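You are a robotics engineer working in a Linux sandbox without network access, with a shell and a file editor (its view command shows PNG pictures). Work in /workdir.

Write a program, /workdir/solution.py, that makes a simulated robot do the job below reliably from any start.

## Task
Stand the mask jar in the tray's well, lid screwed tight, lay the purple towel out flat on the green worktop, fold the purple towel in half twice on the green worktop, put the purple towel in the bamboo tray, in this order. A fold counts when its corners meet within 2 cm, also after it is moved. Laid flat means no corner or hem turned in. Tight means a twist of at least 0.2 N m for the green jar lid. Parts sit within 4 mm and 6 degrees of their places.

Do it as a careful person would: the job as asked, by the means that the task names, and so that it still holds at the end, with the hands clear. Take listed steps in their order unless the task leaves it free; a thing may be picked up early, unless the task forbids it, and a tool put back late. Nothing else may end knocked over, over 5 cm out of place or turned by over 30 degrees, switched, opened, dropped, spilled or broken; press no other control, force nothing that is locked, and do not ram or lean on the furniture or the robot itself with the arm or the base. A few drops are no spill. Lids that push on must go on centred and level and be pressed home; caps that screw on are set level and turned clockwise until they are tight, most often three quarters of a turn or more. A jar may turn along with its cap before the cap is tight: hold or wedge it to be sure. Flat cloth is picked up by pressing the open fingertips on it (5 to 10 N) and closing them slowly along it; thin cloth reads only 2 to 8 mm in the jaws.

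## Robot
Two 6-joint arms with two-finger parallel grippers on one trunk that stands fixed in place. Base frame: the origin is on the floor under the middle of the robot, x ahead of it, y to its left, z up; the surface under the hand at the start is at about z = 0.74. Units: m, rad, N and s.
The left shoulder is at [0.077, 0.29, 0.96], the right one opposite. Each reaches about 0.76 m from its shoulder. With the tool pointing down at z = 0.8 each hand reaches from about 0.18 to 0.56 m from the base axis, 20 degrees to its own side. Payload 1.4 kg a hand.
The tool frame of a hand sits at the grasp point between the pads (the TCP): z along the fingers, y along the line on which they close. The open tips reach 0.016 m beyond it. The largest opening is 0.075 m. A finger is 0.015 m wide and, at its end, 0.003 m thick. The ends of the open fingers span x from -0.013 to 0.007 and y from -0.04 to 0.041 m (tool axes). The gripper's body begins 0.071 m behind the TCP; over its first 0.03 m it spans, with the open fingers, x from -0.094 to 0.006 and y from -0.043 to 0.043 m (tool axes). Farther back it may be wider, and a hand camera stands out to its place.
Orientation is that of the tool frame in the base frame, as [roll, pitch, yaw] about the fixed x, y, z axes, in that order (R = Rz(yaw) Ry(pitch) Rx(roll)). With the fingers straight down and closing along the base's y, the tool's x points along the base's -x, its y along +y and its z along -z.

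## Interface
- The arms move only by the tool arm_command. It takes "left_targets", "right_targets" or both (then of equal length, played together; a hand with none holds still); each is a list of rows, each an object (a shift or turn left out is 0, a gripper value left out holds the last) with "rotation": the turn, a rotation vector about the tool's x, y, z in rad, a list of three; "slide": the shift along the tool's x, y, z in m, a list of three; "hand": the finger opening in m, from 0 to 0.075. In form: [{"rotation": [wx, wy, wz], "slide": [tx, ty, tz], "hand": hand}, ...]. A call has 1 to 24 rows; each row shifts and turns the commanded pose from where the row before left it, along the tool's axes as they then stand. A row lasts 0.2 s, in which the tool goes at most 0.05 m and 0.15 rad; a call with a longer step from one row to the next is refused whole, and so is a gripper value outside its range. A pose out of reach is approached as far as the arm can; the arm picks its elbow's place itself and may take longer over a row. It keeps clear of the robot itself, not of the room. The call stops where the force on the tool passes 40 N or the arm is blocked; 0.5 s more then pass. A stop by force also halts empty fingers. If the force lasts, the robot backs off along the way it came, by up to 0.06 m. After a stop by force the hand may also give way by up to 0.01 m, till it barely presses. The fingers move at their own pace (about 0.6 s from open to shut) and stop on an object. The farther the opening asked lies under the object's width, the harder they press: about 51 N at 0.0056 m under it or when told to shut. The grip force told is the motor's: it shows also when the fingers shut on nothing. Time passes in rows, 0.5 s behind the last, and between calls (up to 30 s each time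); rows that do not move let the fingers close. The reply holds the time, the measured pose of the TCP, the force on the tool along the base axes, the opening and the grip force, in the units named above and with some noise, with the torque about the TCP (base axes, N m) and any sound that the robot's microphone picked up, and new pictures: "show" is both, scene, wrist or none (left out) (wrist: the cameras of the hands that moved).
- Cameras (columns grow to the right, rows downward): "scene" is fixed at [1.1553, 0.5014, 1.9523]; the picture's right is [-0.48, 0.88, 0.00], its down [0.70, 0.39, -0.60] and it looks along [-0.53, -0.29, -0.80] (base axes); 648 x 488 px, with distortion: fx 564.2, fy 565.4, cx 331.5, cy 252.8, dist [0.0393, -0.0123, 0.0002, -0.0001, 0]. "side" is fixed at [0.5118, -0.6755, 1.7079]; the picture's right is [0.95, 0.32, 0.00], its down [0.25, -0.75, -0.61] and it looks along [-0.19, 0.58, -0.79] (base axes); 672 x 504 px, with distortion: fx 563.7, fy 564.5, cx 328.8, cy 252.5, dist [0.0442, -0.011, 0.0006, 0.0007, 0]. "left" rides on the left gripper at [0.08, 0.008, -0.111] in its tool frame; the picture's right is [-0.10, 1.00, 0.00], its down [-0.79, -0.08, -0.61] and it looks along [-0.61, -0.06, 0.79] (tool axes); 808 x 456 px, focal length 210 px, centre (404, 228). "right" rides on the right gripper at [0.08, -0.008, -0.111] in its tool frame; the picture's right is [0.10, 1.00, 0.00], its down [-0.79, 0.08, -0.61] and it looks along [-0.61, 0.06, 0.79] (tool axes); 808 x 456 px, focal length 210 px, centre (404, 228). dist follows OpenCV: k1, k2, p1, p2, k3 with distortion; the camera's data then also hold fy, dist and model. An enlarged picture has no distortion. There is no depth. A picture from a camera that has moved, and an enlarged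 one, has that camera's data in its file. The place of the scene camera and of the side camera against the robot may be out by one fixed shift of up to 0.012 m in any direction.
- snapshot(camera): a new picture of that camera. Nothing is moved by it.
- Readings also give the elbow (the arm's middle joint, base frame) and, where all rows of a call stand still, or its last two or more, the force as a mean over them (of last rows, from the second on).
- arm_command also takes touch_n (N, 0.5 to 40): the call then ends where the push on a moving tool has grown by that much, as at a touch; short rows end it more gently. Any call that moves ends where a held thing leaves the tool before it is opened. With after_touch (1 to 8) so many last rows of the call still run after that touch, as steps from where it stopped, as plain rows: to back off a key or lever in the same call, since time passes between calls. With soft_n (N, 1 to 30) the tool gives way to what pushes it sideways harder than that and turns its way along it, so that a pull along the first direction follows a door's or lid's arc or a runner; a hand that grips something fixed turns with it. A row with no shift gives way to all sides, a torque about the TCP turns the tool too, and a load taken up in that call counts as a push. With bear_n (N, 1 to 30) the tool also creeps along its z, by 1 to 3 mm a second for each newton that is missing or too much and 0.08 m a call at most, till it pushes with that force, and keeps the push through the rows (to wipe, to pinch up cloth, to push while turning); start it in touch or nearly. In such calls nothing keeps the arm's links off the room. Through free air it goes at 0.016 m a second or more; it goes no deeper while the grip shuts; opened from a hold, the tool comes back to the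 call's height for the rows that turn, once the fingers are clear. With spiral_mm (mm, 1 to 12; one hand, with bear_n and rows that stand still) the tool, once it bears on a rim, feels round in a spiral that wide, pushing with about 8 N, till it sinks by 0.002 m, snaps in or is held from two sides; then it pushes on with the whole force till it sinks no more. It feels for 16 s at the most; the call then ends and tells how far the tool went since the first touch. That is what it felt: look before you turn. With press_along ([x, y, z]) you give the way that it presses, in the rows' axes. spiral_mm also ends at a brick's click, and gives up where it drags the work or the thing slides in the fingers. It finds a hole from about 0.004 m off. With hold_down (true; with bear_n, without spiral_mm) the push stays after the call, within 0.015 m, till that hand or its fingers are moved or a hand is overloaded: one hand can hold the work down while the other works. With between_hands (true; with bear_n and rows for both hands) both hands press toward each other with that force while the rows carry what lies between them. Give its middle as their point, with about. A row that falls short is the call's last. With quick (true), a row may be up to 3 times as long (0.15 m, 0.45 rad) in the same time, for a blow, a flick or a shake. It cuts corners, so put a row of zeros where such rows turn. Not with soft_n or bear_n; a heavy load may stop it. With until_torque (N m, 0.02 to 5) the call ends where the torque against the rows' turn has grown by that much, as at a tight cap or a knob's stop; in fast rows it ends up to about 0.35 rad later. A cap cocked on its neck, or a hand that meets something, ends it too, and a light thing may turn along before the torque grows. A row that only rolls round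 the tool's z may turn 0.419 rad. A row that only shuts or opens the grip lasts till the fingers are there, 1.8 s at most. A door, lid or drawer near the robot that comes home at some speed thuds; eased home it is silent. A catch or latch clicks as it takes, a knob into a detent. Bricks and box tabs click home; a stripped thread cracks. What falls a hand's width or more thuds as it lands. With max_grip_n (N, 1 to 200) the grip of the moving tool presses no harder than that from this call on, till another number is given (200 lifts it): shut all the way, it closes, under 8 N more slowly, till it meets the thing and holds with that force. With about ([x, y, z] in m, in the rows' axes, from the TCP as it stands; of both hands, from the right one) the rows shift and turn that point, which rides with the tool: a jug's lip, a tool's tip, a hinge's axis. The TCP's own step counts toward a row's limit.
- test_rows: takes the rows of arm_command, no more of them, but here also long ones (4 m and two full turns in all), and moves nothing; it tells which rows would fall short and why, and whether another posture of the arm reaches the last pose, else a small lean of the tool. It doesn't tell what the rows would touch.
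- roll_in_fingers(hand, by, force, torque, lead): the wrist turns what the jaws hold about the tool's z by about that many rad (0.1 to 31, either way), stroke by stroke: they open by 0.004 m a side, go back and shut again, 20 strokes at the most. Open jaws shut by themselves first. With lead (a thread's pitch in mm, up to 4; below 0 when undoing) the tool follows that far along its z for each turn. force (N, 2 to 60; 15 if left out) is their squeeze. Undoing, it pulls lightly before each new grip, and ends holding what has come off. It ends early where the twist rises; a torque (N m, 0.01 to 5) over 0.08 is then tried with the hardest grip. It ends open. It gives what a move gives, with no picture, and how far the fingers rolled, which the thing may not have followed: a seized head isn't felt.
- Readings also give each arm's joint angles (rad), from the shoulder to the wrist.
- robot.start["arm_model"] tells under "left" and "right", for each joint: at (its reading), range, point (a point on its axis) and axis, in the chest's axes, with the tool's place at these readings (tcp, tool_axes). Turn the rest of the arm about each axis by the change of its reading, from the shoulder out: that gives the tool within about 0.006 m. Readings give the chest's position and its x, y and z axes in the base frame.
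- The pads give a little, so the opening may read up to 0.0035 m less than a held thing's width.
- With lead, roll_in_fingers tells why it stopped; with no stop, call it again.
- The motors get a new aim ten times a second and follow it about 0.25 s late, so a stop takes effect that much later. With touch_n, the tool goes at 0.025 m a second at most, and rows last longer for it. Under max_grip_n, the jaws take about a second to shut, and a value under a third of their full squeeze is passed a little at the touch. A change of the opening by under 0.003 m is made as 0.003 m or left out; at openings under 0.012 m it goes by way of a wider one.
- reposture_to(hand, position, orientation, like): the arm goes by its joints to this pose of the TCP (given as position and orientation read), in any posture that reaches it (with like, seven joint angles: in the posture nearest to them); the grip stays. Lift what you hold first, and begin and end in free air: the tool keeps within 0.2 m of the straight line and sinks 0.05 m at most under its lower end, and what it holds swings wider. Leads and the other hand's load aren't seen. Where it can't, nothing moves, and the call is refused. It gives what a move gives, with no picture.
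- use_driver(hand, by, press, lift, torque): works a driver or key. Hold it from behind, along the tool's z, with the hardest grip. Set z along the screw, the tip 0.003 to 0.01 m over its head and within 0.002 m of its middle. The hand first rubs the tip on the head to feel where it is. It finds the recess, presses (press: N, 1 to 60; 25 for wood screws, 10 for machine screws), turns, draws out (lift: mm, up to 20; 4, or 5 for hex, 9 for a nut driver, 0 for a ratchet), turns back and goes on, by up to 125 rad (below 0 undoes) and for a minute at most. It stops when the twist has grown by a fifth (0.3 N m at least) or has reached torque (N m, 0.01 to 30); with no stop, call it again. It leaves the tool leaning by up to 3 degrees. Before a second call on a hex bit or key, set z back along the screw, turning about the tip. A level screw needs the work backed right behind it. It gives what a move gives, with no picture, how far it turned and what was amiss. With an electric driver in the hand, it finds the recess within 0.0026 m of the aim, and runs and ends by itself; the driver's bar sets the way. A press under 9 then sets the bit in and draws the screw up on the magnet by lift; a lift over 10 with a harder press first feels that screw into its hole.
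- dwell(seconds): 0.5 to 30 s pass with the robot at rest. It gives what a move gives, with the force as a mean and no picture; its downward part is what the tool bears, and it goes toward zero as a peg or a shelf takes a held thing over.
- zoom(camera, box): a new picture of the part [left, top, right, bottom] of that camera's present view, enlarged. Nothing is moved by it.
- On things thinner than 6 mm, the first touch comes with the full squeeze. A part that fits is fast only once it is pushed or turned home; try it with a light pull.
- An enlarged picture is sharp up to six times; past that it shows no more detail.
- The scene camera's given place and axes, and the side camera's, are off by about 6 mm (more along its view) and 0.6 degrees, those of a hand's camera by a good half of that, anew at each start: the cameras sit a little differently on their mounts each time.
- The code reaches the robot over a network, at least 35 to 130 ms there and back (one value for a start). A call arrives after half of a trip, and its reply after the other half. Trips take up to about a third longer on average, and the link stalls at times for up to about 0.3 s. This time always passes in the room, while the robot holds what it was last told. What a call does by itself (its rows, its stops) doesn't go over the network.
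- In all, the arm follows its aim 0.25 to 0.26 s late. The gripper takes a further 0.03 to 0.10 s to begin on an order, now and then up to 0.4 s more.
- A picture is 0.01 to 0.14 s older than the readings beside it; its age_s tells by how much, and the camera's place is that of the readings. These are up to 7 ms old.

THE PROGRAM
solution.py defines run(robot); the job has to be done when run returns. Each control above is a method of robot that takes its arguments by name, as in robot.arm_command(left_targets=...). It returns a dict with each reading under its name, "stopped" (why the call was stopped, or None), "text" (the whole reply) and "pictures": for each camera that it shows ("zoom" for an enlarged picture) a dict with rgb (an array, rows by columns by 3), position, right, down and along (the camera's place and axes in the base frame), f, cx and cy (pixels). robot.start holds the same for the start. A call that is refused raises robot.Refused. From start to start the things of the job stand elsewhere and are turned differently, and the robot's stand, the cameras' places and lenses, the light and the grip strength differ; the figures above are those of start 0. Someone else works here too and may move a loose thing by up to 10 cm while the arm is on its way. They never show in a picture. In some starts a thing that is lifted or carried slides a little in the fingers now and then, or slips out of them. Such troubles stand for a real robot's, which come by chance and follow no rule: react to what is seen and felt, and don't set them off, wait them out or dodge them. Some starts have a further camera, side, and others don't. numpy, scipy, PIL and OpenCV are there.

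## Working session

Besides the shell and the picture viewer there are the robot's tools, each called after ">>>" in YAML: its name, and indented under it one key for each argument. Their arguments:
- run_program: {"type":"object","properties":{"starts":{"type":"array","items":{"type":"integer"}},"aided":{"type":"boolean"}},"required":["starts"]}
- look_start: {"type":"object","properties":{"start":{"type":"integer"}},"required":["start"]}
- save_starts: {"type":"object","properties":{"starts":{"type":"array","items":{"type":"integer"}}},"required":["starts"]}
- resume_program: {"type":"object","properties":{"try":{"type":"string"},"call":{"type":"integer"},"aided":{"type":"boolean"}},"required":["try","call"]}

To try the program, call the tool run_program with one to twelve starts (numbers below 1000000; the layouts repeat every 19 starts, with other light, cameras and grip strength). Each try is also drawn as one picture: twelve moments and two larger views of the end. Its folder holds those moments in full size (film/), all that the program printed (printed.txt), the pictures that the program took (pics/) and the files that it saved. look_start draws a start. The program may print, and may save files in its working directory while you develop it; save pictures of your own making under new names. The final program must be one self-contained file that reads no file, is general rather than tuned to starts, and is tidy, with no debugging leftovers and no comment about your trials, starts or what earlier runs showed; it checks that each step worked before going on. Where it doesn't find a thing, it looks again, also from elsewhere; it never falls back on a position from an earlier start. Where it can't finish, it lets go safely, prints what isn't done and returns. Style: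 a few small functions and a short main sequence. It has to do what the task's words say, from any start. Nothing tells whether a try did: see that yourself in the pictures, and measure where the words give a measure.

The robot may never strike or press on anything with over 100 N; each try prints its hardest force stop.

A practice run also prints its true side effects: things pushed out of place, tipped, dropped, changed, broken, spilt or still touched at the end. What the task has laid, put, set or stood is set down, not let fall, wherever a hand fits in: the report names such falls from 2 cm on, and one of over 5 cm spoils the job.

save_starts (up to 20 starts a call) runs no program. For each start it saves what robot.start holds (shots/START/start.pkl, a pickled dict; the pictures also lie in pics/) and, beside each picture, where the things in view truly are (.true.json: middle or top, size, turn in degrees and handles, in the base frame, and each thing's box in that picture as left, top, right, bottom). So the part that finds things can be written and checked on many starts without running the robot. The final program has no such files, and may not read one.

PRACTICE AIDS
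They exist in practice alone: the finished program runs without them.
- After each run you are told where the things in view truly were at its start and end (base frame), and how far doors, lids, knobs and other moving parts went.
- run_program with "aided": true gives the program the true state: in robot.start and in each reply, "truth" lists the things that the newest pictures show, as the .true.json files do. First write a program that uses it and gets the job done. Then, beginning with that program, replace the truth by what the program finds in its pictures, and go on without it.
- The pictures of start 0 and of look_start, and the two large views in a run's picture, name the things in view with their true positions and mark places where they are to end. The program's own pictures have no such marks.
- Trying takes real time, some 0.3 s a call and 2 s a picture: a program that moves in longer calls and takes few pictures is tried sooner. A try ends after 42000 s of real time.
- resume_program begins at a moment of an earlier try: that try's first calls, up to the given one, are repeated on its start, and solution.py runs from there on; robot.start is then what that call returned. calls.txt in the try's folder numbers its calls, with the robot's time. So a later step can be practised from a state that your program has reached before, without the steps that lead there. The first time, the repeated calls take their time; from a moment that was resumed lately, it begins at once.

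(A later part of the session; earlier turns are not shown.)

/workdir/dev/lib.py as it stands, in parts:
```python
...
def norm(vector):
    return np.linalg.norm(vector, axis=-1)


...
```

>>> run_program:
  starts: [448,449,450,451,452,453,454,455,456,457,458,459]

```text
start 448: the program ran to its end; ended at 1037 s after 585 calls; force stops 0; side effects: none; picture: runs/151_start448/film.png
truly, at the start (base frame, m): mask jar middle [0.498, 0.17, 0.764], turned 72.0 degrees; green jar lid middle [0.252, 0.165, 0.747], turned -137.0 degrees; purple towel middle [0.394, 0.081, 0.764], its own corners [[0.312, 0.024, 0.743], [0.472, -0.017, 0.743], [0.531, 0.095, 0.743], [0.301, 0.04, 0.759]], 26% lying open; green worktop top [0.435, -0.062, 0.74], turned -90.0 degrees; tray top [0.301, -0.397, 0.745], turned -90.0 degrees; compact lid middle [0.305, 0.52, 0.814], turned to -0.0 degrees (shut 0.0, open 115.0); blush compact middle [0.305, 0.52, 0.805], turned -90.0 degrees; tester wipe middle [0.404, 0.467, 0.804], its own corners [[0.373, 0.5, 0.803], [0.375, 0.44, 0.803], [0.435, 0.434, 0.803], [0.433, 0.494, 0.803]], 100% lying open; stray mascara middle [0.395, 0.58, 0.86], turned 0.0 degrees; tester brush middle [0.338, 0.637, 0.808], turned 86.0 degrees; tester brush middle [0.338, 0.677, 0.808], turned 86.0 degrees; glass cloth middle [0.538, 0.538, 0.803], its own corners [[0.459, 0.61, 0.804], [0.467, 0.462, 0.803], [0.614, 0.467, 0.803], [0.606, 0.615, 0.803]], 100% lying open; bamboo tray middle [0.337, -0.397, 0.753], turned -90.0 degrees
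truly, at the end (base frame, m): mask jar middle [0.471, -0.398, 0.769], turned -47.0 degrees; green jar lid middle [0.471, -0.398, 0.79], turned -99.0 degrees; purple towel middle [0.305, -0.374, 0.757], its own corners [[0.194, -0.318, 0.761], [0.208, -0.312, 0.769], [0.2, -0.313, 0.748], [0.198, -0.31, 0.758]], 26% lying open; green worktop top [0.435, -0.062, 0.74], turned -90.0 degrees; tray top [0.301, -0.398, 0.745], turned -90.0 degrees; compact lid middle [0.305, 0.52, 0.814], turned to -0.0 degrees (shut 0.0, open 115.0); blush compact middle [0.305, 0.52, 0.805], turned -90.0 degrees; tester wipe middle [0.404, 0.467, 0.804], its own corners [[0.373, 0.5, 0.803], [0.375, 0.44, 0.803], [0.435, 0.434, 0.803], [0.433, 0.494, 0.803]], 100% lying open; stray mascara middle [0.395, 0.58, 0.86], turned 0.0 degrees; bamboo tray middle [0.337, -0.398, 0.753], turned -90.0 degrees; tester brush middle [0.338, 0.637, 0.808], turned 86.0 degrees; tester brush middle [0.338, 0.677, 0.808], turned 86.0 degrees; glass cloth middle [0.538, 0.538, 0.803], its own corners [[0.459, 0.61, 0.804], [0.467, 0.462, 0.803], [0.614, 0.467, 0.803], [0.606, 0.615, 0.803]], 100% lying open; pink scent flask middle [0.275, -0.683, 0.774], turned -85.0 degrees; atomiser pump middle [0.425, -0.703, 0.782], turned -90.0 degrees; purple scent flask middle [0.291, -0.753, 0.774], turned -87.0 degrees
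truly, parts that move: compact lid turns from 0 (shut) to 115 (open) degrees: -0 at the start, -0 to -0 on the way, -0 at the end
Trying again: the fingers missed the towel
The corners don't meet closely enough: the towel is folded anew.
The closed jar stands in the well, and the folded towel lies in the tray.

start 449: the program ran to its end; ended at 4847 s after 2506 calls; force stops 0; side effects: none; picture: runs/151_start449/film.png
truly, at the start (base frame, m): mask jar middle [0.484, 0.354, 0.764], turned 58.0 degrees; green jar lid middle [0.19, 0.397, 0.747], turned -4.0 degrees; purple towel middle [0.372, 0.141, 0.764], its own corners [[0.296, 0.06, 0.743], [0.467, 0.053, 0.743], [0.499, 0.21, 0.747], [0.288, 0.091, 0.762]], 26% lying open; green worktop top [0.435, 0.038, 0.74], turned -90.0 degrees; tray top [0.301, -0.298, 0.745], turned -90.0 degrees; bamboo tray middle [0.337, -0.298, 0.753], turned -90.0 degrees; tester wipe middle [0.404, 0.567, 0.804], its own corners [[0.373, 0.6, 0.803], [0.375, 0.54, 0.803], [0.435, 0.534, 0.803], [0.433, 0.594, 0.803]], 100% lying open; compact lid middle [0.305, 0.62, 0.814], turned to -0.0 degrees (shut 0.0, open 115.0); blush compact middle [0.305, 0.62, 0.805], turned -90.0 degrees
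truly, at the end (base frame, m): mask jar middle [0.47, -0.299, 0.769], turned -38.0 degrees; green jar lid middle [0.47, -0.299, 0.79], turned 50.0 degrees; purple towel middle [0.305, -0.282, 0.757], its own corners [[0.211, -0.213, 0.773], [0.207, -0.214, 0.762], [0.204, -0.224, 0.753], [0.207, -0.214, 0.749]], 26% lying open; green worktop top [0.435, 0.038, 0.74], turned -90.0 degrees; tray top [0.3, -0.301, 0.745], turned -89.0 degrees; bamboo tray middle [0.336, -0.3, 0.753], turned -89.0 degrees; tester wipe middle [0.404, 0.567, 0.804], its own corners [[0.373, 0.6, 0.803], [0.375, 0.54, 0.803], [0.435, 0.534, 0.803], [0.433, 0.594, 0.803]], 100% lying open; pink scent flask middle [0.275, -0.583, 0.774], turned -85.0 degrees; compact lid middle [0.305, 0.62, 0.814], turned to -0.0 degrees (shut 0.0, open 115.0); blush compact middle [0.305, 0.62, 0.805], turned -90.0 degrees; atomiser pump middle [0.425, -0.603, 0.782], turned -90.0 degrees; stray mascara middle [0.395, 0.68, 0.86], turned 0.0 degrees; purple scent flask middle [0.291, -0.653, 0.774], turned -87.0 degrees; atomiser pump middle [0.425, -0.653, 0.782], turned -90.0 degrees; pump holder middle [0.425, -0.653, 0.769], turned -90.0 degrees; atomiser pump middle [0.425, -0.703, 0.782], turned -90.0 degrees
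truly, parts that move: compact lid turns from 0 (shut) to 115 (open) degrees: -0 at the start, -0 to -0 on the way, -0 at the end; shaker cup turns from 0 (shut) to 360 (open) degrees: -0 at the start, -0 to -0 on the way, -0 at the end
Trying again: the lid isn't where it was seen
The fold is not true: the towel is spread out again.
The corners don't meet closely enough: the towel is folded anew.
The fold is not true: the towel is spread out again.
The corners have come apart: the towel is folded anew.
Trying again: the fingers missed the towel
The fold is not true: the towel is spread out again.
The fold is not true: the towel is spread out again.
The corners have come apart: the towel is folded anew.
Trying again: the fingers missed the towel
Trying again: the fingers missed the towel
Trying again: the fingers missed the towel
Trying again: the fingers missed the towel
Trying again: the fingers missed the towel
The corners have come apart: the towel is folded anew.
Trying again: the fingers missed the towel
Trying again: the fingers missed the towel
The corners have come apart: the towel is folded anew.
Trying again: the towel was lost on the way
Trying again: the fingers missed the towel
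The corners have come apart: the towel is folded anew.
Trying again: the towel was not found
Trying again: the fingers missed the towel
The closed jar stands in the well, and the folded towel lies in the tray.

start 450: the program ran to its end; ended at 542 s after 362 calls; force stops 0; side effects: none; picture: runs/151_start450/film.png
truly, at the start (base frame, m): mask jar middle [0.328, 0.376, 0.764], turned -78.0 degrees; green jar lid middle [0.495, 0.354, 0.747], turned 57.0 degrees; purple towel middle [0.368, 0.01, 0.766], its own corners [[0.296, -0.061, 0.743], [0.461, -0.083, 0.743], [0.45, 0.109, 0.743], [0.284, -0.035, 0.769]], 26% lying open; green worktop top [0.435, -0.012, 0.74], turned -90.0 degrees; tray top [0.301, -0.348, 0.745], turned -90.0 degrees; compact lid middle [0.305, 0.57, 0.814], turned to -0.0 degrees (shut 0.0, open 115.0); blush compact middle [0.305, 0.57, 0.805], turned -90.0 degrees; tester wipe middle [0.404, 0.517, 0.804], its own corners [[0.373, 0.55, 0.803], [0.375, 0.49, 0.803], [0.435, 0.484, 0.803], [0.433, 0.544, 0.803]], 100% lying open; stray mascara middle [0.395, 0.63, 0.86], turned 0.0 degrees; tester brush middle [0.338, 0.687, 0.808], turned 86.0 degrees; bamboo tray middle [0.337, -0.348, 0.753], turned -90.0 degrees; tester brush middle [0.338, 0.727, 0.808], turned 86.0 degrees; glass cloth middle [0.538, 0.588, 0.803], its own corners [[0.459, 0.66, 0.804], [0.467, 0.512, 0.803], [0.614, 0.517, 0.803], [0.606, 0.665, 0.803]], 100% lying open
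truly, at the end (base frame, m): mask jar middle [0.471, -0.348, 0.769], turned -92.0 degrees; green jar lid middle [0.471, -0.348, 0.79], turned 147.0 degrees; purple towel middle [0.305, -0.324, 0.757], its own corners [[0.199, -0.26, 0.761], [0.211, -0.258, 0.77], [0.203, -0.26, 0.748], [0.202, -0.261, 0.755]], 25% lying open; green worktop top [0.435, -0.012, 0.74], turned -90.0 degrees; tray top [0.301, -0.348, 0.745], turned -90.0 degrees; compact lid middle [0.305, 0.57, 0.814], turned to -0.0 degrees (shut 0.0, open 115.0); blush compact middle [0.305, 0.57, 0.805], turned -90.0 degrees; tester wipe middle [0.404, 0.517, 0.804], its own corners [[0.373, 0.55, 0.803], [0.375, 0.49, 0.803], [0.435, 0.484, 0.803], [0.433, 0.544, 0.803]], 100% lying open; bamboo tray middle [0.337, -0.348, 0.753], turned -90.0 degrees; stray mascara middle [0.395, 0.63, 0.86], turned 0.0 degrees; pink scent flask middle [0.275, -0.633, 0.774], turned -85.0 degrees; tester brush middle [0.338, 0.687, 0.808], turned 86.0 degrees; atomiser pump middle [0.425, -0.653, 0.782], turned -90.0 degrees; glass cloth middle [0.538, 0.588, 0.803], its own corners [[0.459, 0.66, 0.804], [0.467, 0.512, 0.803], [0.614, 0.517, 0.803], [0.606, 0.665, 0.803]], 100% lying open; tester brush middle [0.338, 0.727, 0.808], turned 86.0 degrees; purple scent flask middle [0.291, -0.703, 0.774], turned -87.0 degrees
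truly, parts that move: compact lid turns from 0 (shut) to 115 (open) degrees: -0 at the start, -0 to -0 on the way, -0 at the end
The closed jar stands in the well, and the folded towel lies in the tray.

start 451: the program ran to its end; ended at 1347 s after 767 calls; force stops 0; side effects: none; picture: runs/151_start451/film.png
truly, at the start (base frame, m): mask jar middle [0.506, 0.336, 0.764], turned 11.0 degrees; green jar lid middle [0.432, 0.227, 0.747], turned -24.0 degrees; purple towel middle [0.466, 0.062, 0.762], its own corners [[0.374, 0.005, 0.743], [0.54, -0.039, 0.743], [0.602, 0.11, 0.743], [0.375, 0.006, 0.769]], 27% lying open; green worktop top [0.535, -0.012, 0.74], turned -90.0 degrees; tray top [0.401, -0.348, 0.745], turned -90.0 degrees; compact lid middle [0.405, 0.57, 0.814], turned to -0.0 degrees (shut 0.0, open 115.0); blush compact middle [0.405, 0.57, 0.805], turned -90.0 degrees; tester wipe middle [0.504, 0.517, 0.804], its own corners [[0.473, 0.55, 0.803], [0.475, 0.49, 0.803], [0.535, 0.484, 0.803], [0.533, 0.544, 0.803]], 100% lying open; stray mascara middle [0.495, 0.63, 0.86], turned 0.0 degrees; tester brush middle [0.438, 0.687, 0.808], turned 86.0 degrees; bamboo tray middle [0.437, -0.348, 0.753], turned -90.0 degrees; tester brush middle [0.438, 0.727, 0.808], turned 86.0 degrees; glass cloth middle [0.638, 0.588, 0.803], its own corners [[0.559, 0.66, 0.804], [0.567, 0.512, 0.803], [0.714, 0.517, 0.803], [0.706, 0.665, 0.803]], 100% lying open
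truly, at the end (base frame, m): mask jar middle [0.572, -0.346, 0.769], turned -82.0 degrees; green jar lid middle [0.572, -0.346, 0.79], turned -6.0 degrees; purple towel middle [0.406, -0.324, 0.757], its own corners [[0.304, -0.26, 0.748], [0.3, -0.26, 0.754], [0.298, -0.26, 0.76], [0.31, -0.26, 0.765]], 25% lying open; green worktop top [0.535, -0.012, 0.74], turned -90.0 degrees; tray top [0.401, -0.347, 0.745], turned -90.0 degrees; compact lid middle [0.405, 0.57, 0.814], turned to -0.0 degrees (shut 0.0, open 115.0); blush compact middle [0.405, 0.57, 0.805], turned -90.0 degrees; bamboo tray middle [0.438, -0.347, 0.753], turned -90.0 degrees; tester wipe middle [0.504, 0.517, 0.804], its own corners [[0.473, 0.55, 0.803], [0.475, 0.49, 0.803], [0.535, 0.484, 0.803], [0.533, 0.544, 0.803]], 100% lying open; pink scent flask middle [0.375, -0.633, 0.774], turned -85.0 degrees; stray mascara middle [0.495, 0.63, 0.86], turned 0.0 degrees; tester brush middle [0.438, 0.687, 0.808], turned 86.0 degrees; purple scent flask middle [0.391, -0.703, 0.774], turned -87.0 degrees; atomiser pump middle [0.525, -0.653, 0.782], turned -90.0 degrees; tester brush middle [0.438, 0.727, 0.808], turned 86.0 degrees; atomiser pump middle [0.525, -0.703, 0.782], turned -90.0 degrees
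truly, parts that move: compact lid turns from 0 (shut) to 115 (open) degrees: -0 at the start, -0 to -0 on the way, -0 at the end
The corners don't meet closely enough: the towel is folded anew.
The corners have come apart: the towel is folded anew.
The closed jar stands in the well, and the folded towel lies in the tray.

start 452: the program ran to its end; ended at 830 s after 463 calls; force stops 0; side effects: none; picture: runs/151_start452/film.png
truly, at the start (base frame, m): mask jar middle [0.674, 0.35, 0.764], turned -63.0 degrees; green jar lid middle [0.506, 0.318, 0.747], turned 99.0 degrees; purple towel middle [0.498, 0.033, 0.764], its own corners [[0.412, 0.013, 0.743], [0.532, -0.09, 0.743], [0.633, 0.034, 0.759], [0.398, 0.012, 0.777]], 27% lying open; green worktop top [0.535, 0.038, 0.74], turned -90.0 degrees; tray top [0.401, -0.298, 0.745], turned -90.0 degrees; compact lid middle [0.405, 0.62, 0.814], turned to -0.0 degrees (shut 0.0, open 115.0); blush compact middle [0.405, 0.62, 0.805], turned -90.0 degrees; tester wipe middle [0.504, 0.567, 0.804], its own corners [[0.473, 0.6, 0.803], [0.475, 0.54, 0.803], [0.535, 0.534, 0.803], [0.533, 0.594, 0.803]], 100% lying open; stray mascara middle [0.495, 0.68, 0.86], turned 0.0 degrees; tester brush middle [0.438, 0.737, 0.808], turned 86.0 degrees; bamboo tray middle [0.437, -0.298, 0.753], turned -90.0 degrees; tester brush middle [0.438, 0.777, 0.808], turned 86.0 degrees
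truly, at the end (base frame, m): mask jar middle [0.571, -0.298, 0.769], turned -167.0 degrees; green jar lid middle [0.571, -0.298, 0.79], turned 105.0 degrees; purple towel middle [0.416, -0.275, 0.757], its own corners [[0.307, -0.213, 0.758], [0.317, -0.21, 0.763], [0.32, -0.21, 0.748], [0.313, -0.211, 0.753]], 27% lying open; green worktop top [0.535, 0.038, 0.74], turned -90.0 degrees; tray top [0.402, -0.298, 0.745], turned -90.0 degrees; pink scent flask middle [0.375, -0.583, 0.774], turned -85.0 degrees; compact lid middle [0.405, 0.62, 0.814], turned to -0.0 degrees (shut 0.0, open 115.0); blush compact middle [0.405, 0.62, 0.805], turned -90.0 degrees; bamboo tray middle [0.438, -0.298, 0.753], turned -90.0 degrees; tester wipe middle [0.504, 0.567, 0.804], its own corners [[0.473, 0.6, 0.803], [0.475, 0.54, 0.803], [0.535, 0.534, 0.803], [0.533, 0.594, 0.803]], 100% lying open; purple scent flask middle [0.391, -0.653, 0.774], turned -87.0 degrees; atomiser pump middle [0.525, -0.603, 0.782], turned -90.0 degrees; stray mascara middle [0.495, 0.68, 0.86], turned 0.0 degrees; atomiser pump middle [0.525, -0.653, 0.782], turned -90.0 degrees; teal scent flask middle [0.383, -0.722, 0.774], turned -97.0 degrees; pump holder middle [0.525, -0.653, 0.769], turned -90.0 degrees
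truly, parts that move: compact lid turns from 0 (shut) to 115 (open) degrees: -0 at the start, -0 to -0 on the way, -0 at the end; shaker cup turns from 0 (shut) to 360 (open) degrees: -0 at the start, -0 to -0 on the way, -0 at the end
Trying again: the jar isn't where it was seen
The closed jar stands in the well, and the folded towel lies in the tray.

start 453: the program ran to its end; ended at 562 s after 344 calls; force stops 0; side effects: none; picture: runs/151_start453/film.png
truly, at the start (base frame, m): mask jar middle [0.365, 0.344, 0.764], turned -161.0 degrees; green jar lid middle [0.238, 0.479, 0.747], turned -127.0 degrees; purple towel middle [0.407, 0.213, 0.765], its own corners [[0.326, 0.16, 0.743], [0.48, 0.102, 0.743], [0.52, 0.29, 0.743], [0.307, 0.196, 0.777]], 27% lying open; green worktop top [0.435, 0.088, 0.74], turned -90.0 degrees; tray top [0.301, -0.248, 0.745], turned -90.0 degrees; bamboo tray middle [0.337, -0.248, 0.753], turned -90.0 degrees; tester wipe middle [0.404, 0.617, 0.804], its own corners [[0.373, 0.65, 0.803], [0.375, 0.59, 0.803], [0.435, 0.584, 0.803], [0.433, 0.644, 0.803]], 100% lying open; compact lid middle [0.305, 0.67, 0.814], turned to -0.0 degrees (shut 0.0, open 115.0)
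truly, at the end (base frame, m): mask jar middle [0.471, -0.247, 0.769], turned 96.0 degrees; green jar lid middle [0.471, -0.247, 0.79], turned -128.0 degrees; purple towel middle [0.304, -0.224, 0.757], its own corners [[0.198, -0.162, 0.759], [0.207, -0.16, 0.766], [0.208, -0.16, 0.748], [0.2, -0.162, 0.753]], 25% lying open; green worktop top [0.435, 0.088, 0.74], turned -90.0 degrees; tray top [0.301, -0.248, 0.745], turned -90.0 degrees; pink scent flask middle [0.275, -0.533, 0.774], turned -85.0 degrees; atomiser pump middle [0.425, -0.553, 0.782], turned -90.0 degrees; purple scent flask middle [0.291, -0.603, 0.774], turned -87.0 degrees; bamboo tray middle [0.337, -0.248, 0.753], turned -90.0 degrees; tester wipe middle [0.404, 0.617, 0.804], its own corners [[0.373, 0.65, 0.803], [0.375, 0.59, 0.803], [0.435, 0.584, 0.803], [0.433, 0.644, 0.803]], 100% lying open; atomiser pump middle [0.425, -0.603, 0.782], turned -90.0 degrees; compact lid middle [0.305, 0.67, 0.814], turned to -0.0 degrees (shut 0.0, open 115.0); blush compact middle [0.305, 0.67, 0.805], turned -90.0 degrees; pump holder middle [0.425, -0.603, 0.769], turned -90.0 degrees; teal scent flask middle [0.283, -0.672, 0.774], turned -97.0 degrees; atomiser pump middle [0.425, -0.653, 0.782], turned -90.0 degrees
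truly, parts that move: compact lid turns from 0 (shut) to 115 (open) degrees: -0 at the start, -0 to -0 on the way, -0 at the end
Trying again: a hand was stopped on its way
Trying again: a hand was stopped on its way
The closed jar stands in the well, and the folded towel lies in the tray.

start 454: the program ran to its end; ended at 853 s after 603 calls; force stops 0; side effects: none; picture: runs/151_start454/film.png
truly, at the start (base frame, m): mask jar middle [0.545, 0.267, 0.764], turned -86.0 degrees; green jar lid middle [0.253, 0.324, 0.747], turned 68.0 degrees; purple towel middle [0.439, 0.132, 0.765], its own corners [[0.364, 0.059, 0.743], [0.528, 0.044, 0.743], [0.533, 0.218, 0.766], [0.354, 0.078, 0.773]], 26% lying open; green worktop top [0.435, 0.038, 0.74], turned -90.0 degrees; tray top [0.301, -0.298, 0.745], turned -90.0 degrees; bamboo tray middle [0.337, -0.298, 0.753], turned -90.0 degrees; tester wipe middle [0.404, 0.567, 0.804], its own corners [[0.373, 0.6, 0.803], [0.375, 0.54, 0.803], [0.435, 0.534, 0.803], [0.433, 0.594, 0.803]], 100% lying open; compact lid middle [0.305, 0.62, 0.814], turned to -0.0 degrees (shut 0.0, open 115.0); blush compact middle [0.305, 0.62, 0.805], turned -90.0 degrees
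truly, at the end (base frame, m): mask jar middle [0.471, -0.298, 0.769], turned 123.0 degrees; green jar lid middle [0.471, -0.298, 0.79], turned 81.0 degrees; purple towel middle [0.309, -0.274, 0.757], its own corners [[0.2, -0.213, 0.761], [0.213, -0.21, 0.767], [0.208, -0.21, 0.748], [0.202, -0.212, 0.754]], 26% lying open; green worktop top [0.435, 0.038, 0.74], turned -90.0 degrees; tray top [0.301, -0.298, 0.745], turned -90.0 degrees; bamboo tray middle [0.337, -0.298, 0.753], turned -90.0 degrees; tester wipe middle [0.404, 0.567, 0.804], its own corners [[0.373, 0.6, 0.803], [0.375, 0.54, 0.803], [0.435, 0.534, 0.803], [0.433, 0.594, 0.803]], 100% lying open; pink scent flask middle [0.275, -0.583, 0.774], turned -85.0 degrees; compact lid middle [0.305, 0.62, 0.814], turned to -0.0 degrees (shut 0.0, open 115.0); blush compact middle [0.305, 0.62, 0.805], turned -90.0 degrees; atomiser pump middle [0.425, -0.603, 0.782], turned -90.0 degrees; stray mascara middle [0.395, 0.68, 0.86], turned 0.0 degrees; purple scent flask middle [0.291, -0.653, 0.774], turned -87.0 degrees; atomiser pump middle [0.425, -0.653, 0.782], turned -90.0 degrees; pump holder middle [0.425, -0.653, 0.769], turned -90.0 degrees; atomiser pump middle [0.425, -0.703, 0.782], turned -90.0 degrees
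truly, parts that move: compact lid turns from 0 (shut) to 115 (open) degrees: -0 at the start, -0 to -0 on the way, -0 at the end
Trying again: a hand was stopped on its way
Trying again: a hand was stopped on its way
Trying again: a hand was stopped on its way
Trying again: a hand was stopped on its way
Trying again: a hand was stopped on its way
The closed jar stands in the well, and the folded towel lies in the tray.

start 455: the program ran to its end; ended at 791 s after 444 calls; force stops 0; side effects: none; picture: runs/151_start455/film.png
truly, at the start (base frame, m): mask jar middle [0.497, 0.258, 0.764], turned 128.0 degrees; green jar lid middle [0.583, 0.413, 0.747], turned -122.0 degrees; purple towel middle [0.464, 0.122, 0.765], its own corners [[0.378, 0.099, 0.743], [0.499, -0.004, 0.743], [0.568, 0.149, 0.743], [0.366, 0.103, 0.778]], 26% lying open; green worktop top [0.435, 0.038, 0.74], turned -90.0 degrees; tray top [0.301, -0.298, 0.745], turned -90.0 degrees; compact lid middle [0.305, 0.62, 0.814], turned to -0.0 degrees (shut 0.0, open 115.0); blush compact middle [0.305, 0.62, 0.805], turned -90.0 degrees; tester wipe middle [0.404, 0.567, 0.804], its own corners [[0.373, 0.6, 0.803], [0.375, 0.54, 0.803], [0.435, 0.534, 0.803], [0.433, 0.594, 0.803]], 100% lying open; stray mascara middle [0.395, 0.68, 0.86], turned 0.0 degrees; tester brush middle [0.338, 0.737, 0.808], turned 86.0 degrees; bamboo tray middle [0.337, -0.298, 0.753], turned -90.0 degrees; tester brush middle [0.338, 0.777, 0.808], turned 86.0 degrees; glass cloth middle [0.538, 0.638, 0.803], its own corners [[0.459, 0.71, 0.804], [0.467, 0.562, 0.803], [0.614, 0.567, 0.803], [0.606, 0.715, 0.803]], 100% lying open
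truly, at the end (base frame, m): mask jar middle [0.471, -0.298, 0.769], turned 33.0 degrees; green jar lid middle [0.471, -0.298, 0.79], turned -132.0 degrees; purple towel middle [0.305, -0.274, 0.757], its own corners [[0.195, -0.214, 0.76], [0.208, -0.211, 0.766], [0.204, -0.211, 0.748], [0.197, -0.211, 0.754]], 26% lying open; green worktop top [0.435, 0.038, 0.74], turned -90.0 degrees; tray top [0.301, -0.298, 0.745], turned -90.0 degrees; bamboo tray middle [0.337, -0.298, 0.753], turned -90.0 degrees; tester wipe middle [0.404, 0.567, 0.804], its own corners [[0.373, 0.6, 0.803], [0.375, 0.54, 0.803], [0.435, 0.534, 0.803], [0.433, 0.594, 0.803]], 100% lying open; pink scent flask middle [0.275, -0.583, 0.774], turned -85.0 degrees; compact lid middle [0.305, 0.62, 0.814], turned to -0.0 degrees (shut 0.0, open 115.0); blush compact middle [0.305, 0.62, 0.805], turned -90.0 degrees; atomiser pump middle [0.425, -0.603, 0.782], turned -90.0 degrees; stray mascara middle [0.395, 0.68, 0.86], turned 0.0 degrees; purple scent flask middle [0.291, -0.653, 0.774], turned -87.0 degrees; atomiser pump middle [0.425, -0.653, 0.782], turned -90.0 degrees; pump holder middle [0.425, -0.653, 0.769], turned -90.0 degrees; atomiser pump middle [0.425, -0.703, 0.782], turned -90.0 degrees
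truly, parts that move: compact lid turns from 0 (shut) to 115 (open) degrees: -0 at the start, -0 to -0 on the way, -0 at the end; shaker cup turns from 0 (shut) to 360 (open) degrees: -0 at the start, -0 to -0 on the way, -0 at the end
Trying again: a hand was stopped on its way
The closed jar stands in the well, and the folded towel lies in the tray.

start 456: the program ran to its end; ended at 1285 s after 723 calls; force stops 0; side effects: none; picture: runs/151_start456/film.png
truly, at the start (base frame, m): mask jar middle [0.412, 0.37, 0.764], turned 0.0 degrees; green jar lid middle [0.506, 0.371, 0.747], turned 146.0 degrees; purple towel middle [0.357, 0.093, 0.764], its own corners [[0.27, 0.072, 0.743], [0.391, -0.031, 0.743], [0.471, 0.134, 0.743], [0.257, 0.111, 0.765]], 26% lying open; green worktop top [0.435, -0.012, 0.74], turned -90.0 degrees; tray top [0.301, -0.348, 0.745], turned -90.0 degrees; bamboo tray middle [0.337, -0.348, 0.753], turned -90.0 degrees
truly, at the end (base frame, m): mask jar middle [0.471, -0.348, 0.769], turned -103.0 degrees; green jar lid middle [0.471, -0.348, 0.79], turned -168.0 degrees; purple towel middle [0.309, -0.325, 0.757], its own corners [[0.209, -0.26, 0.748], [0.207, -0.26, 0.756], [0.199, -0.264, 0.761], [0.21, -0.26, 0.765]], 27% lying open; green worktop top [0.435, -0.012, 0.74], turned -90.0 degrees; tray top [0.301, -0.348, 0.745], turned -90.0 degrees; compact lid middle [0.305, 0.57, 0.814], turned to -0.0 degrees (shut 0.0, open 115.0); blush compact middle [0.305, 0.57, 0.805], turned -90.0 degrees; tester wipe middle [0.404, 0.517, 0.804], its own corners [[0.373, 0.55, 0.803], [0.375, 0.49, 0.803], [0.435, 0.484, 0.803], [0.433, 0.544, 0.803]], 100% lying open; bamboo tray middle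 [0.337, -0.348, 0.753], turned -90.0 degrees; stray mascara middle [0.395, 0.63, 0.86], turned 0.0 degrees; pink scent flask middle [0.275, -0.633, 0.774], turned -85.0 degrees; tester brush middle [0.338, 0.687, 0.808], turned 86.0 degrees; atomiser pump middle [0.425, -0.653, 0.782], turned -90.0 degrees; purple scent flask middle [0.291, -0.703, 0.774], turned -87.0 degrees; glass cloth middle [0.538, 0.588, 0.803], its own corners [[0.459, 0.66, 0.804], [0.467, 0.512, 0.803], [0.614, 0.517, 0.803], [0.606, 0.665, 0.803]], 100% lying open; tester brush middle [0.338, 0.727, 0.808], turned 86.0 degrees
truly, parts that move: compact lid turns from 0 (shut) to 115 (open) degrees: -0 at the start, -0 to -0 on the way, -0 at the end
The corners don't meet closely enough: the towel is folded anew.
The corners don't meet closely enough: the towel is folded anew.
Trying again: the fingers missed the towel
The closed jar stands in the well, and the folded towel lies in the tray.

start 457: the program ran to its end; ended at 1772 s after 974 calls; force stops 0; side effects: none; picture: runs/151_start457/film.png
truly, at the start (base frame, m): mask jar middle [0.62, 0.358, 0.764], turned 161.0 degrees; green jar lid middle [0.433, 0.34, 0.747], turned 95.0 degrees; purple towel middle [0.547, 0.082, 0.763], its own corners [[0.455, 0.028, 0.743], [0.62, -0.02, 0.743], [0.675, 0.13, 0.743], [0.455, 0.035, 0.776]], 27% lying open; green worktop top [0.585, 0.038, 0.74], turned -90.0 degrees; tray top [0.451, -0.298, 0.745], turned -90.0 degrees; compact lid middle [0.455, 0.62, 0.814], turned to -0.0 degrees (shut 0.0, open 115.0); blush compact middle [0.455, 0.62, 0.805], turned -90.0 degrees; tester wipe middle [0.554, 0.567, 0.804], its own corners [[0.523, 0.6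, 0.803], [0.525, 0.54, 0.803], [0.585, 0.534, 0.803], [0.583, 0.594, 0.803]], 100% lying open; stray mascara middle [0.545, 0.68, 0.86], turned 0.0 degrees; bamboo tray middle [0.487, -0.298, 0.753], turned -90.0 degrees; tester brush middle [0.488, 0.737, 0.808], turned 86.0 degrees; tester brush middle [0.488, 0.777, 0.808], turned 86.0 degrees
truly, at the end (base frame, m): mask jar middle [0.621, -0.297, 0.769], turned 80.0 degrees; green jar lid middle [0.621, -0.297, 0.79], turned 98.0 degrees; purple towel middle [0.455, -0.275, 0.758], its own corners [[0.344, -0.218, 0.761], [0.356, -0.21, 0.763], [0.352, -0.212, 0.748], [0.349, -0.219, 0.755]], 26% lying open; green worktop top [0.585, 0.038, 0.74], turned -90.0 degrees; tray top [0.451, -0.297, 0.745], turned -90.0 degrees; pink scent flask middle [0.425, -0.583, 0.774], turned -85.0 degrees; compact lid middle [0.455, 0.62, 0.814], turned to -0.0 degrees (shut 0.0, open 115.0); blush compact middle [0.455, 0.62, 0.805], turned -90.0 degrees; bamboo tray middle [0.487, -0.297, 0.753], turned -90.0 degrees; tester wipe middle [0.554, 0.567, 0.804], its own corners [[0.523, 0.6, 0.803], [0.525, 0.54, 0.803], [0.585, 0.534, 0.803], [0.583, 0.594, 0.803]], 100% lying open; purple scent flask middle [0.441, -0.653, 0.774], turned -87.0 degrees; stray mascara middle [0.545, 0.68, 0.86], turned 0.0 degrees; atomiser pump middle [0.575, -0.603, 0.782], turned -90.0 degrees; teal scent flask middle [0.433, -0.722, 0.774], turned -97.0 degrees; atomiser pump middle [0.575, -0.653, 0.782], turned -90.0 degrees; tester brush middle [0.488, 0.737, 0.808], turned 86.0 degrees
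truly, parts that move: compact lid turns from 0 (shut) to 115 (open) degrees: -0 at the start, -0 to -0 on the way, -0 at the end
Trying again: the lid isn't where it was seen
The corners don't meet closely enough: the towel is folded anew.
The corners don't meet closely enough: the towel is folded anew.
The corners don't meet closely enough: the towel is folded anew.
The fold is not true: the towel is spread out again.
The closed jar stands in the well, and the folded towel lies in the tray.

start 458: the program ran to its end; ended at 644 s after 372 calls; force stops 0; side effects: none; picture: runs/151_start458/film.png
truly, at the start (base frame, m): mask jar middle [0.554, 0.383, 0.764], turned -53.0 degrees; green jar lid middle [0.461, 0.219, 0.747], turned -75.0 degrees; purple towel middle [0.354, 0.099, 0.764], its own corners [[0.278, 0.022, 0.743], [0.45, 0.011, 0.743], [0.445, 0.189, 0.754], [0.276, 0.038, 0.772]], 27% lying open; green worktop top [0.435, -0.012, 0.74], turned -90.0 degrees; tray top [0.301, -0.348, 0.745], turned -90.0 degrees; compact lid middle [0.305, 0.57, 0.814], turned to -0.0 degrees (shut 0.0, open 115.0); blush compact middle [0.305, 0.57, 0.805], turned -90.0 degrees; tester wipe middle [0.404, 0.517, 0.804], its own corners [[0.373, 0.55, 0.803], [0.375, 0.49, 0.803], [0.435, 0.484, 0.803], [0.433, 0.544, 0.803]], 100% lying open; stray mascara middle [0.395, 0.63, 0.86], turned 0.0 degrees; tester brush middle [0.338, 0.687, 0.808], turned 86.0 degrees; bamboo tray middle [0.337, -0.348, 0.753], turned -90.0 degrees; tester brush middle [0.338, 0.727, 0.808], turned 86.0 degrees; glass cloth middle [0.538, 0.588, 0.803], its own corners [[0.459, 0.66, 0.804], [0.467, 0.512, 0.803], [0.614, 0.517, 0.803], [0.606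, 0.665, 0.803]], 100% lying open
truly, at the end (base frame, m): mask jar middle [0.47, -0.347, 0.769], turned -156.0 degrees; green jar lid middle [0.47, -0.347, 0.79], turned -106.0 degrees; purple towel middle [0.305, -0.327, 0.758], its own corners [[0.2, -0.272, 0.761], [0.206, -0.268, 0.771], [0.203, -0.26, 0.748], [0.202, -0.268, 0.757]], 25% lying open; green worktop top [0.435, -0.012, 0.74], turned -90.0 degrees; tray top [0.301, -0.347, 0.745], turned -90.0 degrees; compact lid middle [0.305, 0.57, 0.814], turned to -0.0 degrees (shut 0.0, open 115.0); blush compact middle [0.305, 0.57, 0.805], turned -90.0 degrees; tester wipe middle [0.404, 0.517, 0.804], its own corners [[0.373, 0.55, 0.803], [0.375, 0.49, 0.803], [0.435, 0.484, 0.803], [0.433, 0.544, 0.803]], 100% lying open; bamboo tray middle [0.337, -0.347, 0.753], turned -90.0 degrees; stray mascara middle [0.395, 0.63, 0.86], turned 0.0 degrees; pink scent flask middle [0.275, -0.633, 0.774], turned -85.0 degrees; tester brush middle [0.338, 0.687, 0.808], turned 86.0 degrees; atomiser pump middle [0.425, -0.653, 0.782], turned -90.0 degrees; glass cloth middle [0.538, 0.588, 0.803], its own corners [[0.459, 0.66, 0.804], [0.467, 0.512, 0.803], [0.614, 0.517, 0.803], [0.606, 0.665, 0.803]], 100% lying open; purple scent flask middle [0.291, -0.703, 0.774], turned -87.0 degrees; tester brush middle [0.338, 0.727, 0.808], turned 86.0 degrees
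truly, parts that move: compact lid turns from 0 (shut) to 115 (open) degrees: -0 at the start, -0 to -0 on the way, -0 at the end
The closed jar stands in the well, and the folded towel lies in the tray.

start 459: the program ran to its end; ended at 1255 s after 654 calls; force stops 1, the hardest at 42 N; side effects: none; picture: runs/151_start459/film.png
truly, at the start (base frame, m): mask jar middle [0.559, 0.282, 0.764], turned 117.0 degrees; green jar lid middle [0.297, 0.427, 0.747], turned 39.0 degrees; purple towel middle [0.525, 0.118, 0.764], its own corners [[0.438, 0.046, 0.743], [0.606, 0.015, 0.743], [0.593, 0.191, 0.762], [0.436, 0.079, 0.773]], 26% lying open; green worktop top [0.535, 0.038, 0.74], turned -90.0 degrees; tray top [0.401, -0.298, 0.745], turned -90.0 degrees; compact lid middle [0.405, 0.62, 0.814], turned to -0.0 degrees (shut 0.0, open 115.0); blush compact middle [0.405, 0.62, 0.805], turned -90.0 degrees; tester wipe middle [0.504, 0.567, 0.804], its own corners [[0.473, 0.6, 0.803], [0.475, 0.54, 0.803], [0.535, 0.534, 0.803], [0.533, 0.594, 0.803]], 100% lying open; stray mascara middle [0.495, 0.68, 0.86], turned 0.0 degrees; tester brush middle [0.438, 0.737, 0.808], turned 86.0 degrees; bamboo tray middle [0.437, -0.298, 0.753], turned -90.0 degrees; tester brush middle [0.438, 0.777, 0.808], turned 86.0 degrees
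truly, at the end (base frame, m): mask jar middle [0.569, -0.297, 0.769], turned 34.0 degrees; green jar lid middle [0.569, -0.297, 0.79], turned 40.0 degrees; purple towel middle [0.406, -0.274, 0.758], its own corners [[0.306, -0.211, 0.765], [0.291, -0.218, 0.759], [0.297, -0.221, 0.754], [0.304, -0.211, 0.748]], 26% lying open; green worktop top [0.535, 0.038, 0.74], turned -90.0 degrees; tray top [0.4, -0.297, 0.745], turned -90.0 degrees; pink scent flask middle [0.375, -0.583, 0.774], turned -85.0 degrees; compact lid middle [0.405, 0.62, 0.814], turned to -0.0 degrees (shut 0.0, open 115.0); blush compact middle [0.405, 0.62, 0.805], turned -90.0 degrees; bamboo tray middle [0.437, -0.297, 0.753], turned -90.0 degrees; tester wipe middle [0.504, 0.567, 0.804], its own corners [[0.473, 0.6, 0.803], [0.475, 0.54, 0.803], [0.535, 0.534, 0.803], [0.533, 0.594, 0.803]], 100% lying open; purple scent flask middle [0.391, -0.653, 0.774], turned -87.0 degrees; atomiser pump middle [0.525, -0.603, 0.782], turned -90.0 degrees; stray mascara middle [0.495, 0.68, 0.86], turned 0.0 degrees; teal scent flask middle [0.383, -0.722, 0.774], turned -97.0 degrees; atomiser pump middle [0.525, -0.653, 0.782], turned -90.0 degrees; pump holder middle [0.525, -0.653, 0.769], turned -90.0 degrees
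truly, parts that move: compact lid turns from 0 (shut) to 115 (open) degrees: -0 at the start, -0 to -0 on the way, -0 at the end
The corners don't meet closely enough: the towel is folded anew.
Trying again: a hand was stopped over the towel
The closed jar stands in the well, and the folded towel lies in the tray.
```

```bash
cd /workdir/dev; python3 - <<'E'
import numpy as np
D={448:([[0.194,-0.318,0.761],[0.208,-0.312,0.769],[0.2,-0.313,0.748],[0.198,-0.31,0.758]],[.471,-.398],[.337,-.398],-47,-99),
449:([[0.211,-0.213,0.773],[0.207,-0.214,0.762],[0.204,-0.224,0.753],[0.207,-0.214,0.749]],[.47,-.299],[.336,-.3],-38,50),
450:([[0.199,-0.26,0.761],[0.211,-0.258,0.77],[0.203,-0.26,0.748],[0.202,-0.261,0.755]],[.471,-.348],[.337,-.348],-92,147),
451:([[0.304,-0.26,0.748],[0.3,-0.26,0.754],[0.298,-0.26,0.76],[0.31,-0.26,0.765]],[.572,-.346],[.438,-.347],-82,-6),
452:([[0.307,-0.213,0.758],[0.317,-0.21,0.763],[0.32,-0.21,0.748],[0.313,-0.211,0.753]],[.571,-.298],[.438,-.298],-167,105),
453:([[0.198,-0.162,0.759],[0.207,-0.16,0.766],[0.208,-0.16,0.748],[0.2,-0.162,0.753]],[.471,-.247],[.337,-.248],96,-128),
454:([[0.2,-0.213,0.761],[0.213,-0.21,0.767],[0.208,-0.21,0.748],[0.202,-0.212,0.754]],[.471,-.298],[.337,-.298],123,81),
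455:([[0.195,-0.214,0.76],[0.208,-0.211,0.766],[0.204,-0.211,0.748],[0.197,-0.211,0.754]],[.471,-.298],[.337,-.298],33,-132),
456:([[0.209,-0.26,0.748],[0.207,-0.26,0.756],[0.199,-0.264,0.761],[0.21,-0.26,0.765]],[.471,-.348],[.337,-.348],-103,-168),
457:([[0.344,-0.218,0.761],[0.356,-0.21,0.763],[0.352,-0.212,0.748],[0.349,-0.219,0.755]],[.621,-.297],[.487,-.297],80,98),
458:([[0.2,-0.272,0.761],[0.206,-0.268,0.771],[0.203,-0.26,0.748],[0.202,-0.268,0.757]],[.47,-.347],[.337,-.347],-156,-106),
459:([[0.306,-0.211,0.765],[0.291,-0.218,0.759],[0.297,-0.221,0.754],[0.304,-0.211,0.748]],[.569,-.297],[.437,-.297],34,40)}
for k,(c,j,t,a,b) in D.items():
    c=np.array(c);d=c[:,None]-c
    print(k,'corners flat %.1f  3d %.1f'%(np.linalg.norm(d[...,:2],axis=-1).max()*1e3,np.linalg.norm(d,axis=-1).max()*1e3),'jar off',np.round((np.array(j)-t-[.1333,0])*1e3,1),'rel',(a-b)%360)
E
cat probe3.py; sed -n 1,12p ../runs/151_start454/calls.txt
```

```text
448 corners flat 15.2  3d 22.5 jar off [0.7 0. ] rel 52
449 corners flat 13.0  3d 24.4 jar off [0.7 1. ] rel 272
450 corners flat 12.2  3d 23.5 jar off [0.7 0. ] rel 121
451 corners flat 12.0  3d 18.0 jar off [0.7 1. ] rel 284
452 corners flat 13.3  3d 16.7 jar off [-0.3  0. ] rel 88
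453 corners flat 10.2  3d 18.0 jar off [0.7 1. ] rel 224
454 corners flat 13.3  3d 19.6 jar off [0.7 0. ] rel 42
455 corners flat 13.3  3d 18.4 jar off [0.7 0. ] rel 165
456 corners flat 11.7  3d 17.0 jar off [0.7 0. ] rel 65
457 corners flat 14.4  3d 16.4 jar off [0.7 0. ] rel 342
458 corners flat 12.4  3d 24.5 jar off [-0.3  0. ] rel 310
459 corners flat 16.6  3d 18.4 jar off [-1.3  0. ] rel 354
def run(robot):
    T = {t["name"]: t for t in robot.snapshot(camera="left")["truth"] + robot.snapshot(camera="scene")["truth"]}
    j, l = T["mask jar"], T["green jar lid"]
    print("SEAT rel", (j["yaw"] - l["yaw"]) % 360, "dz", round(l["centre"][2] - j["centre"][2], 3))
1 2.5 s arm_command
2 4.5 s arm_command
3 6.3 s arm_command
4 8.7 s arm_command
5 11.2 s arm_command
6 13.2 s arm_command
7 15.4 s arm_command
8 17.2 s arm_command
9 19.4 s arm_command
10 27.2 s arm_command
11 28.2 s arm_command
12 30.8 s arm_command
```

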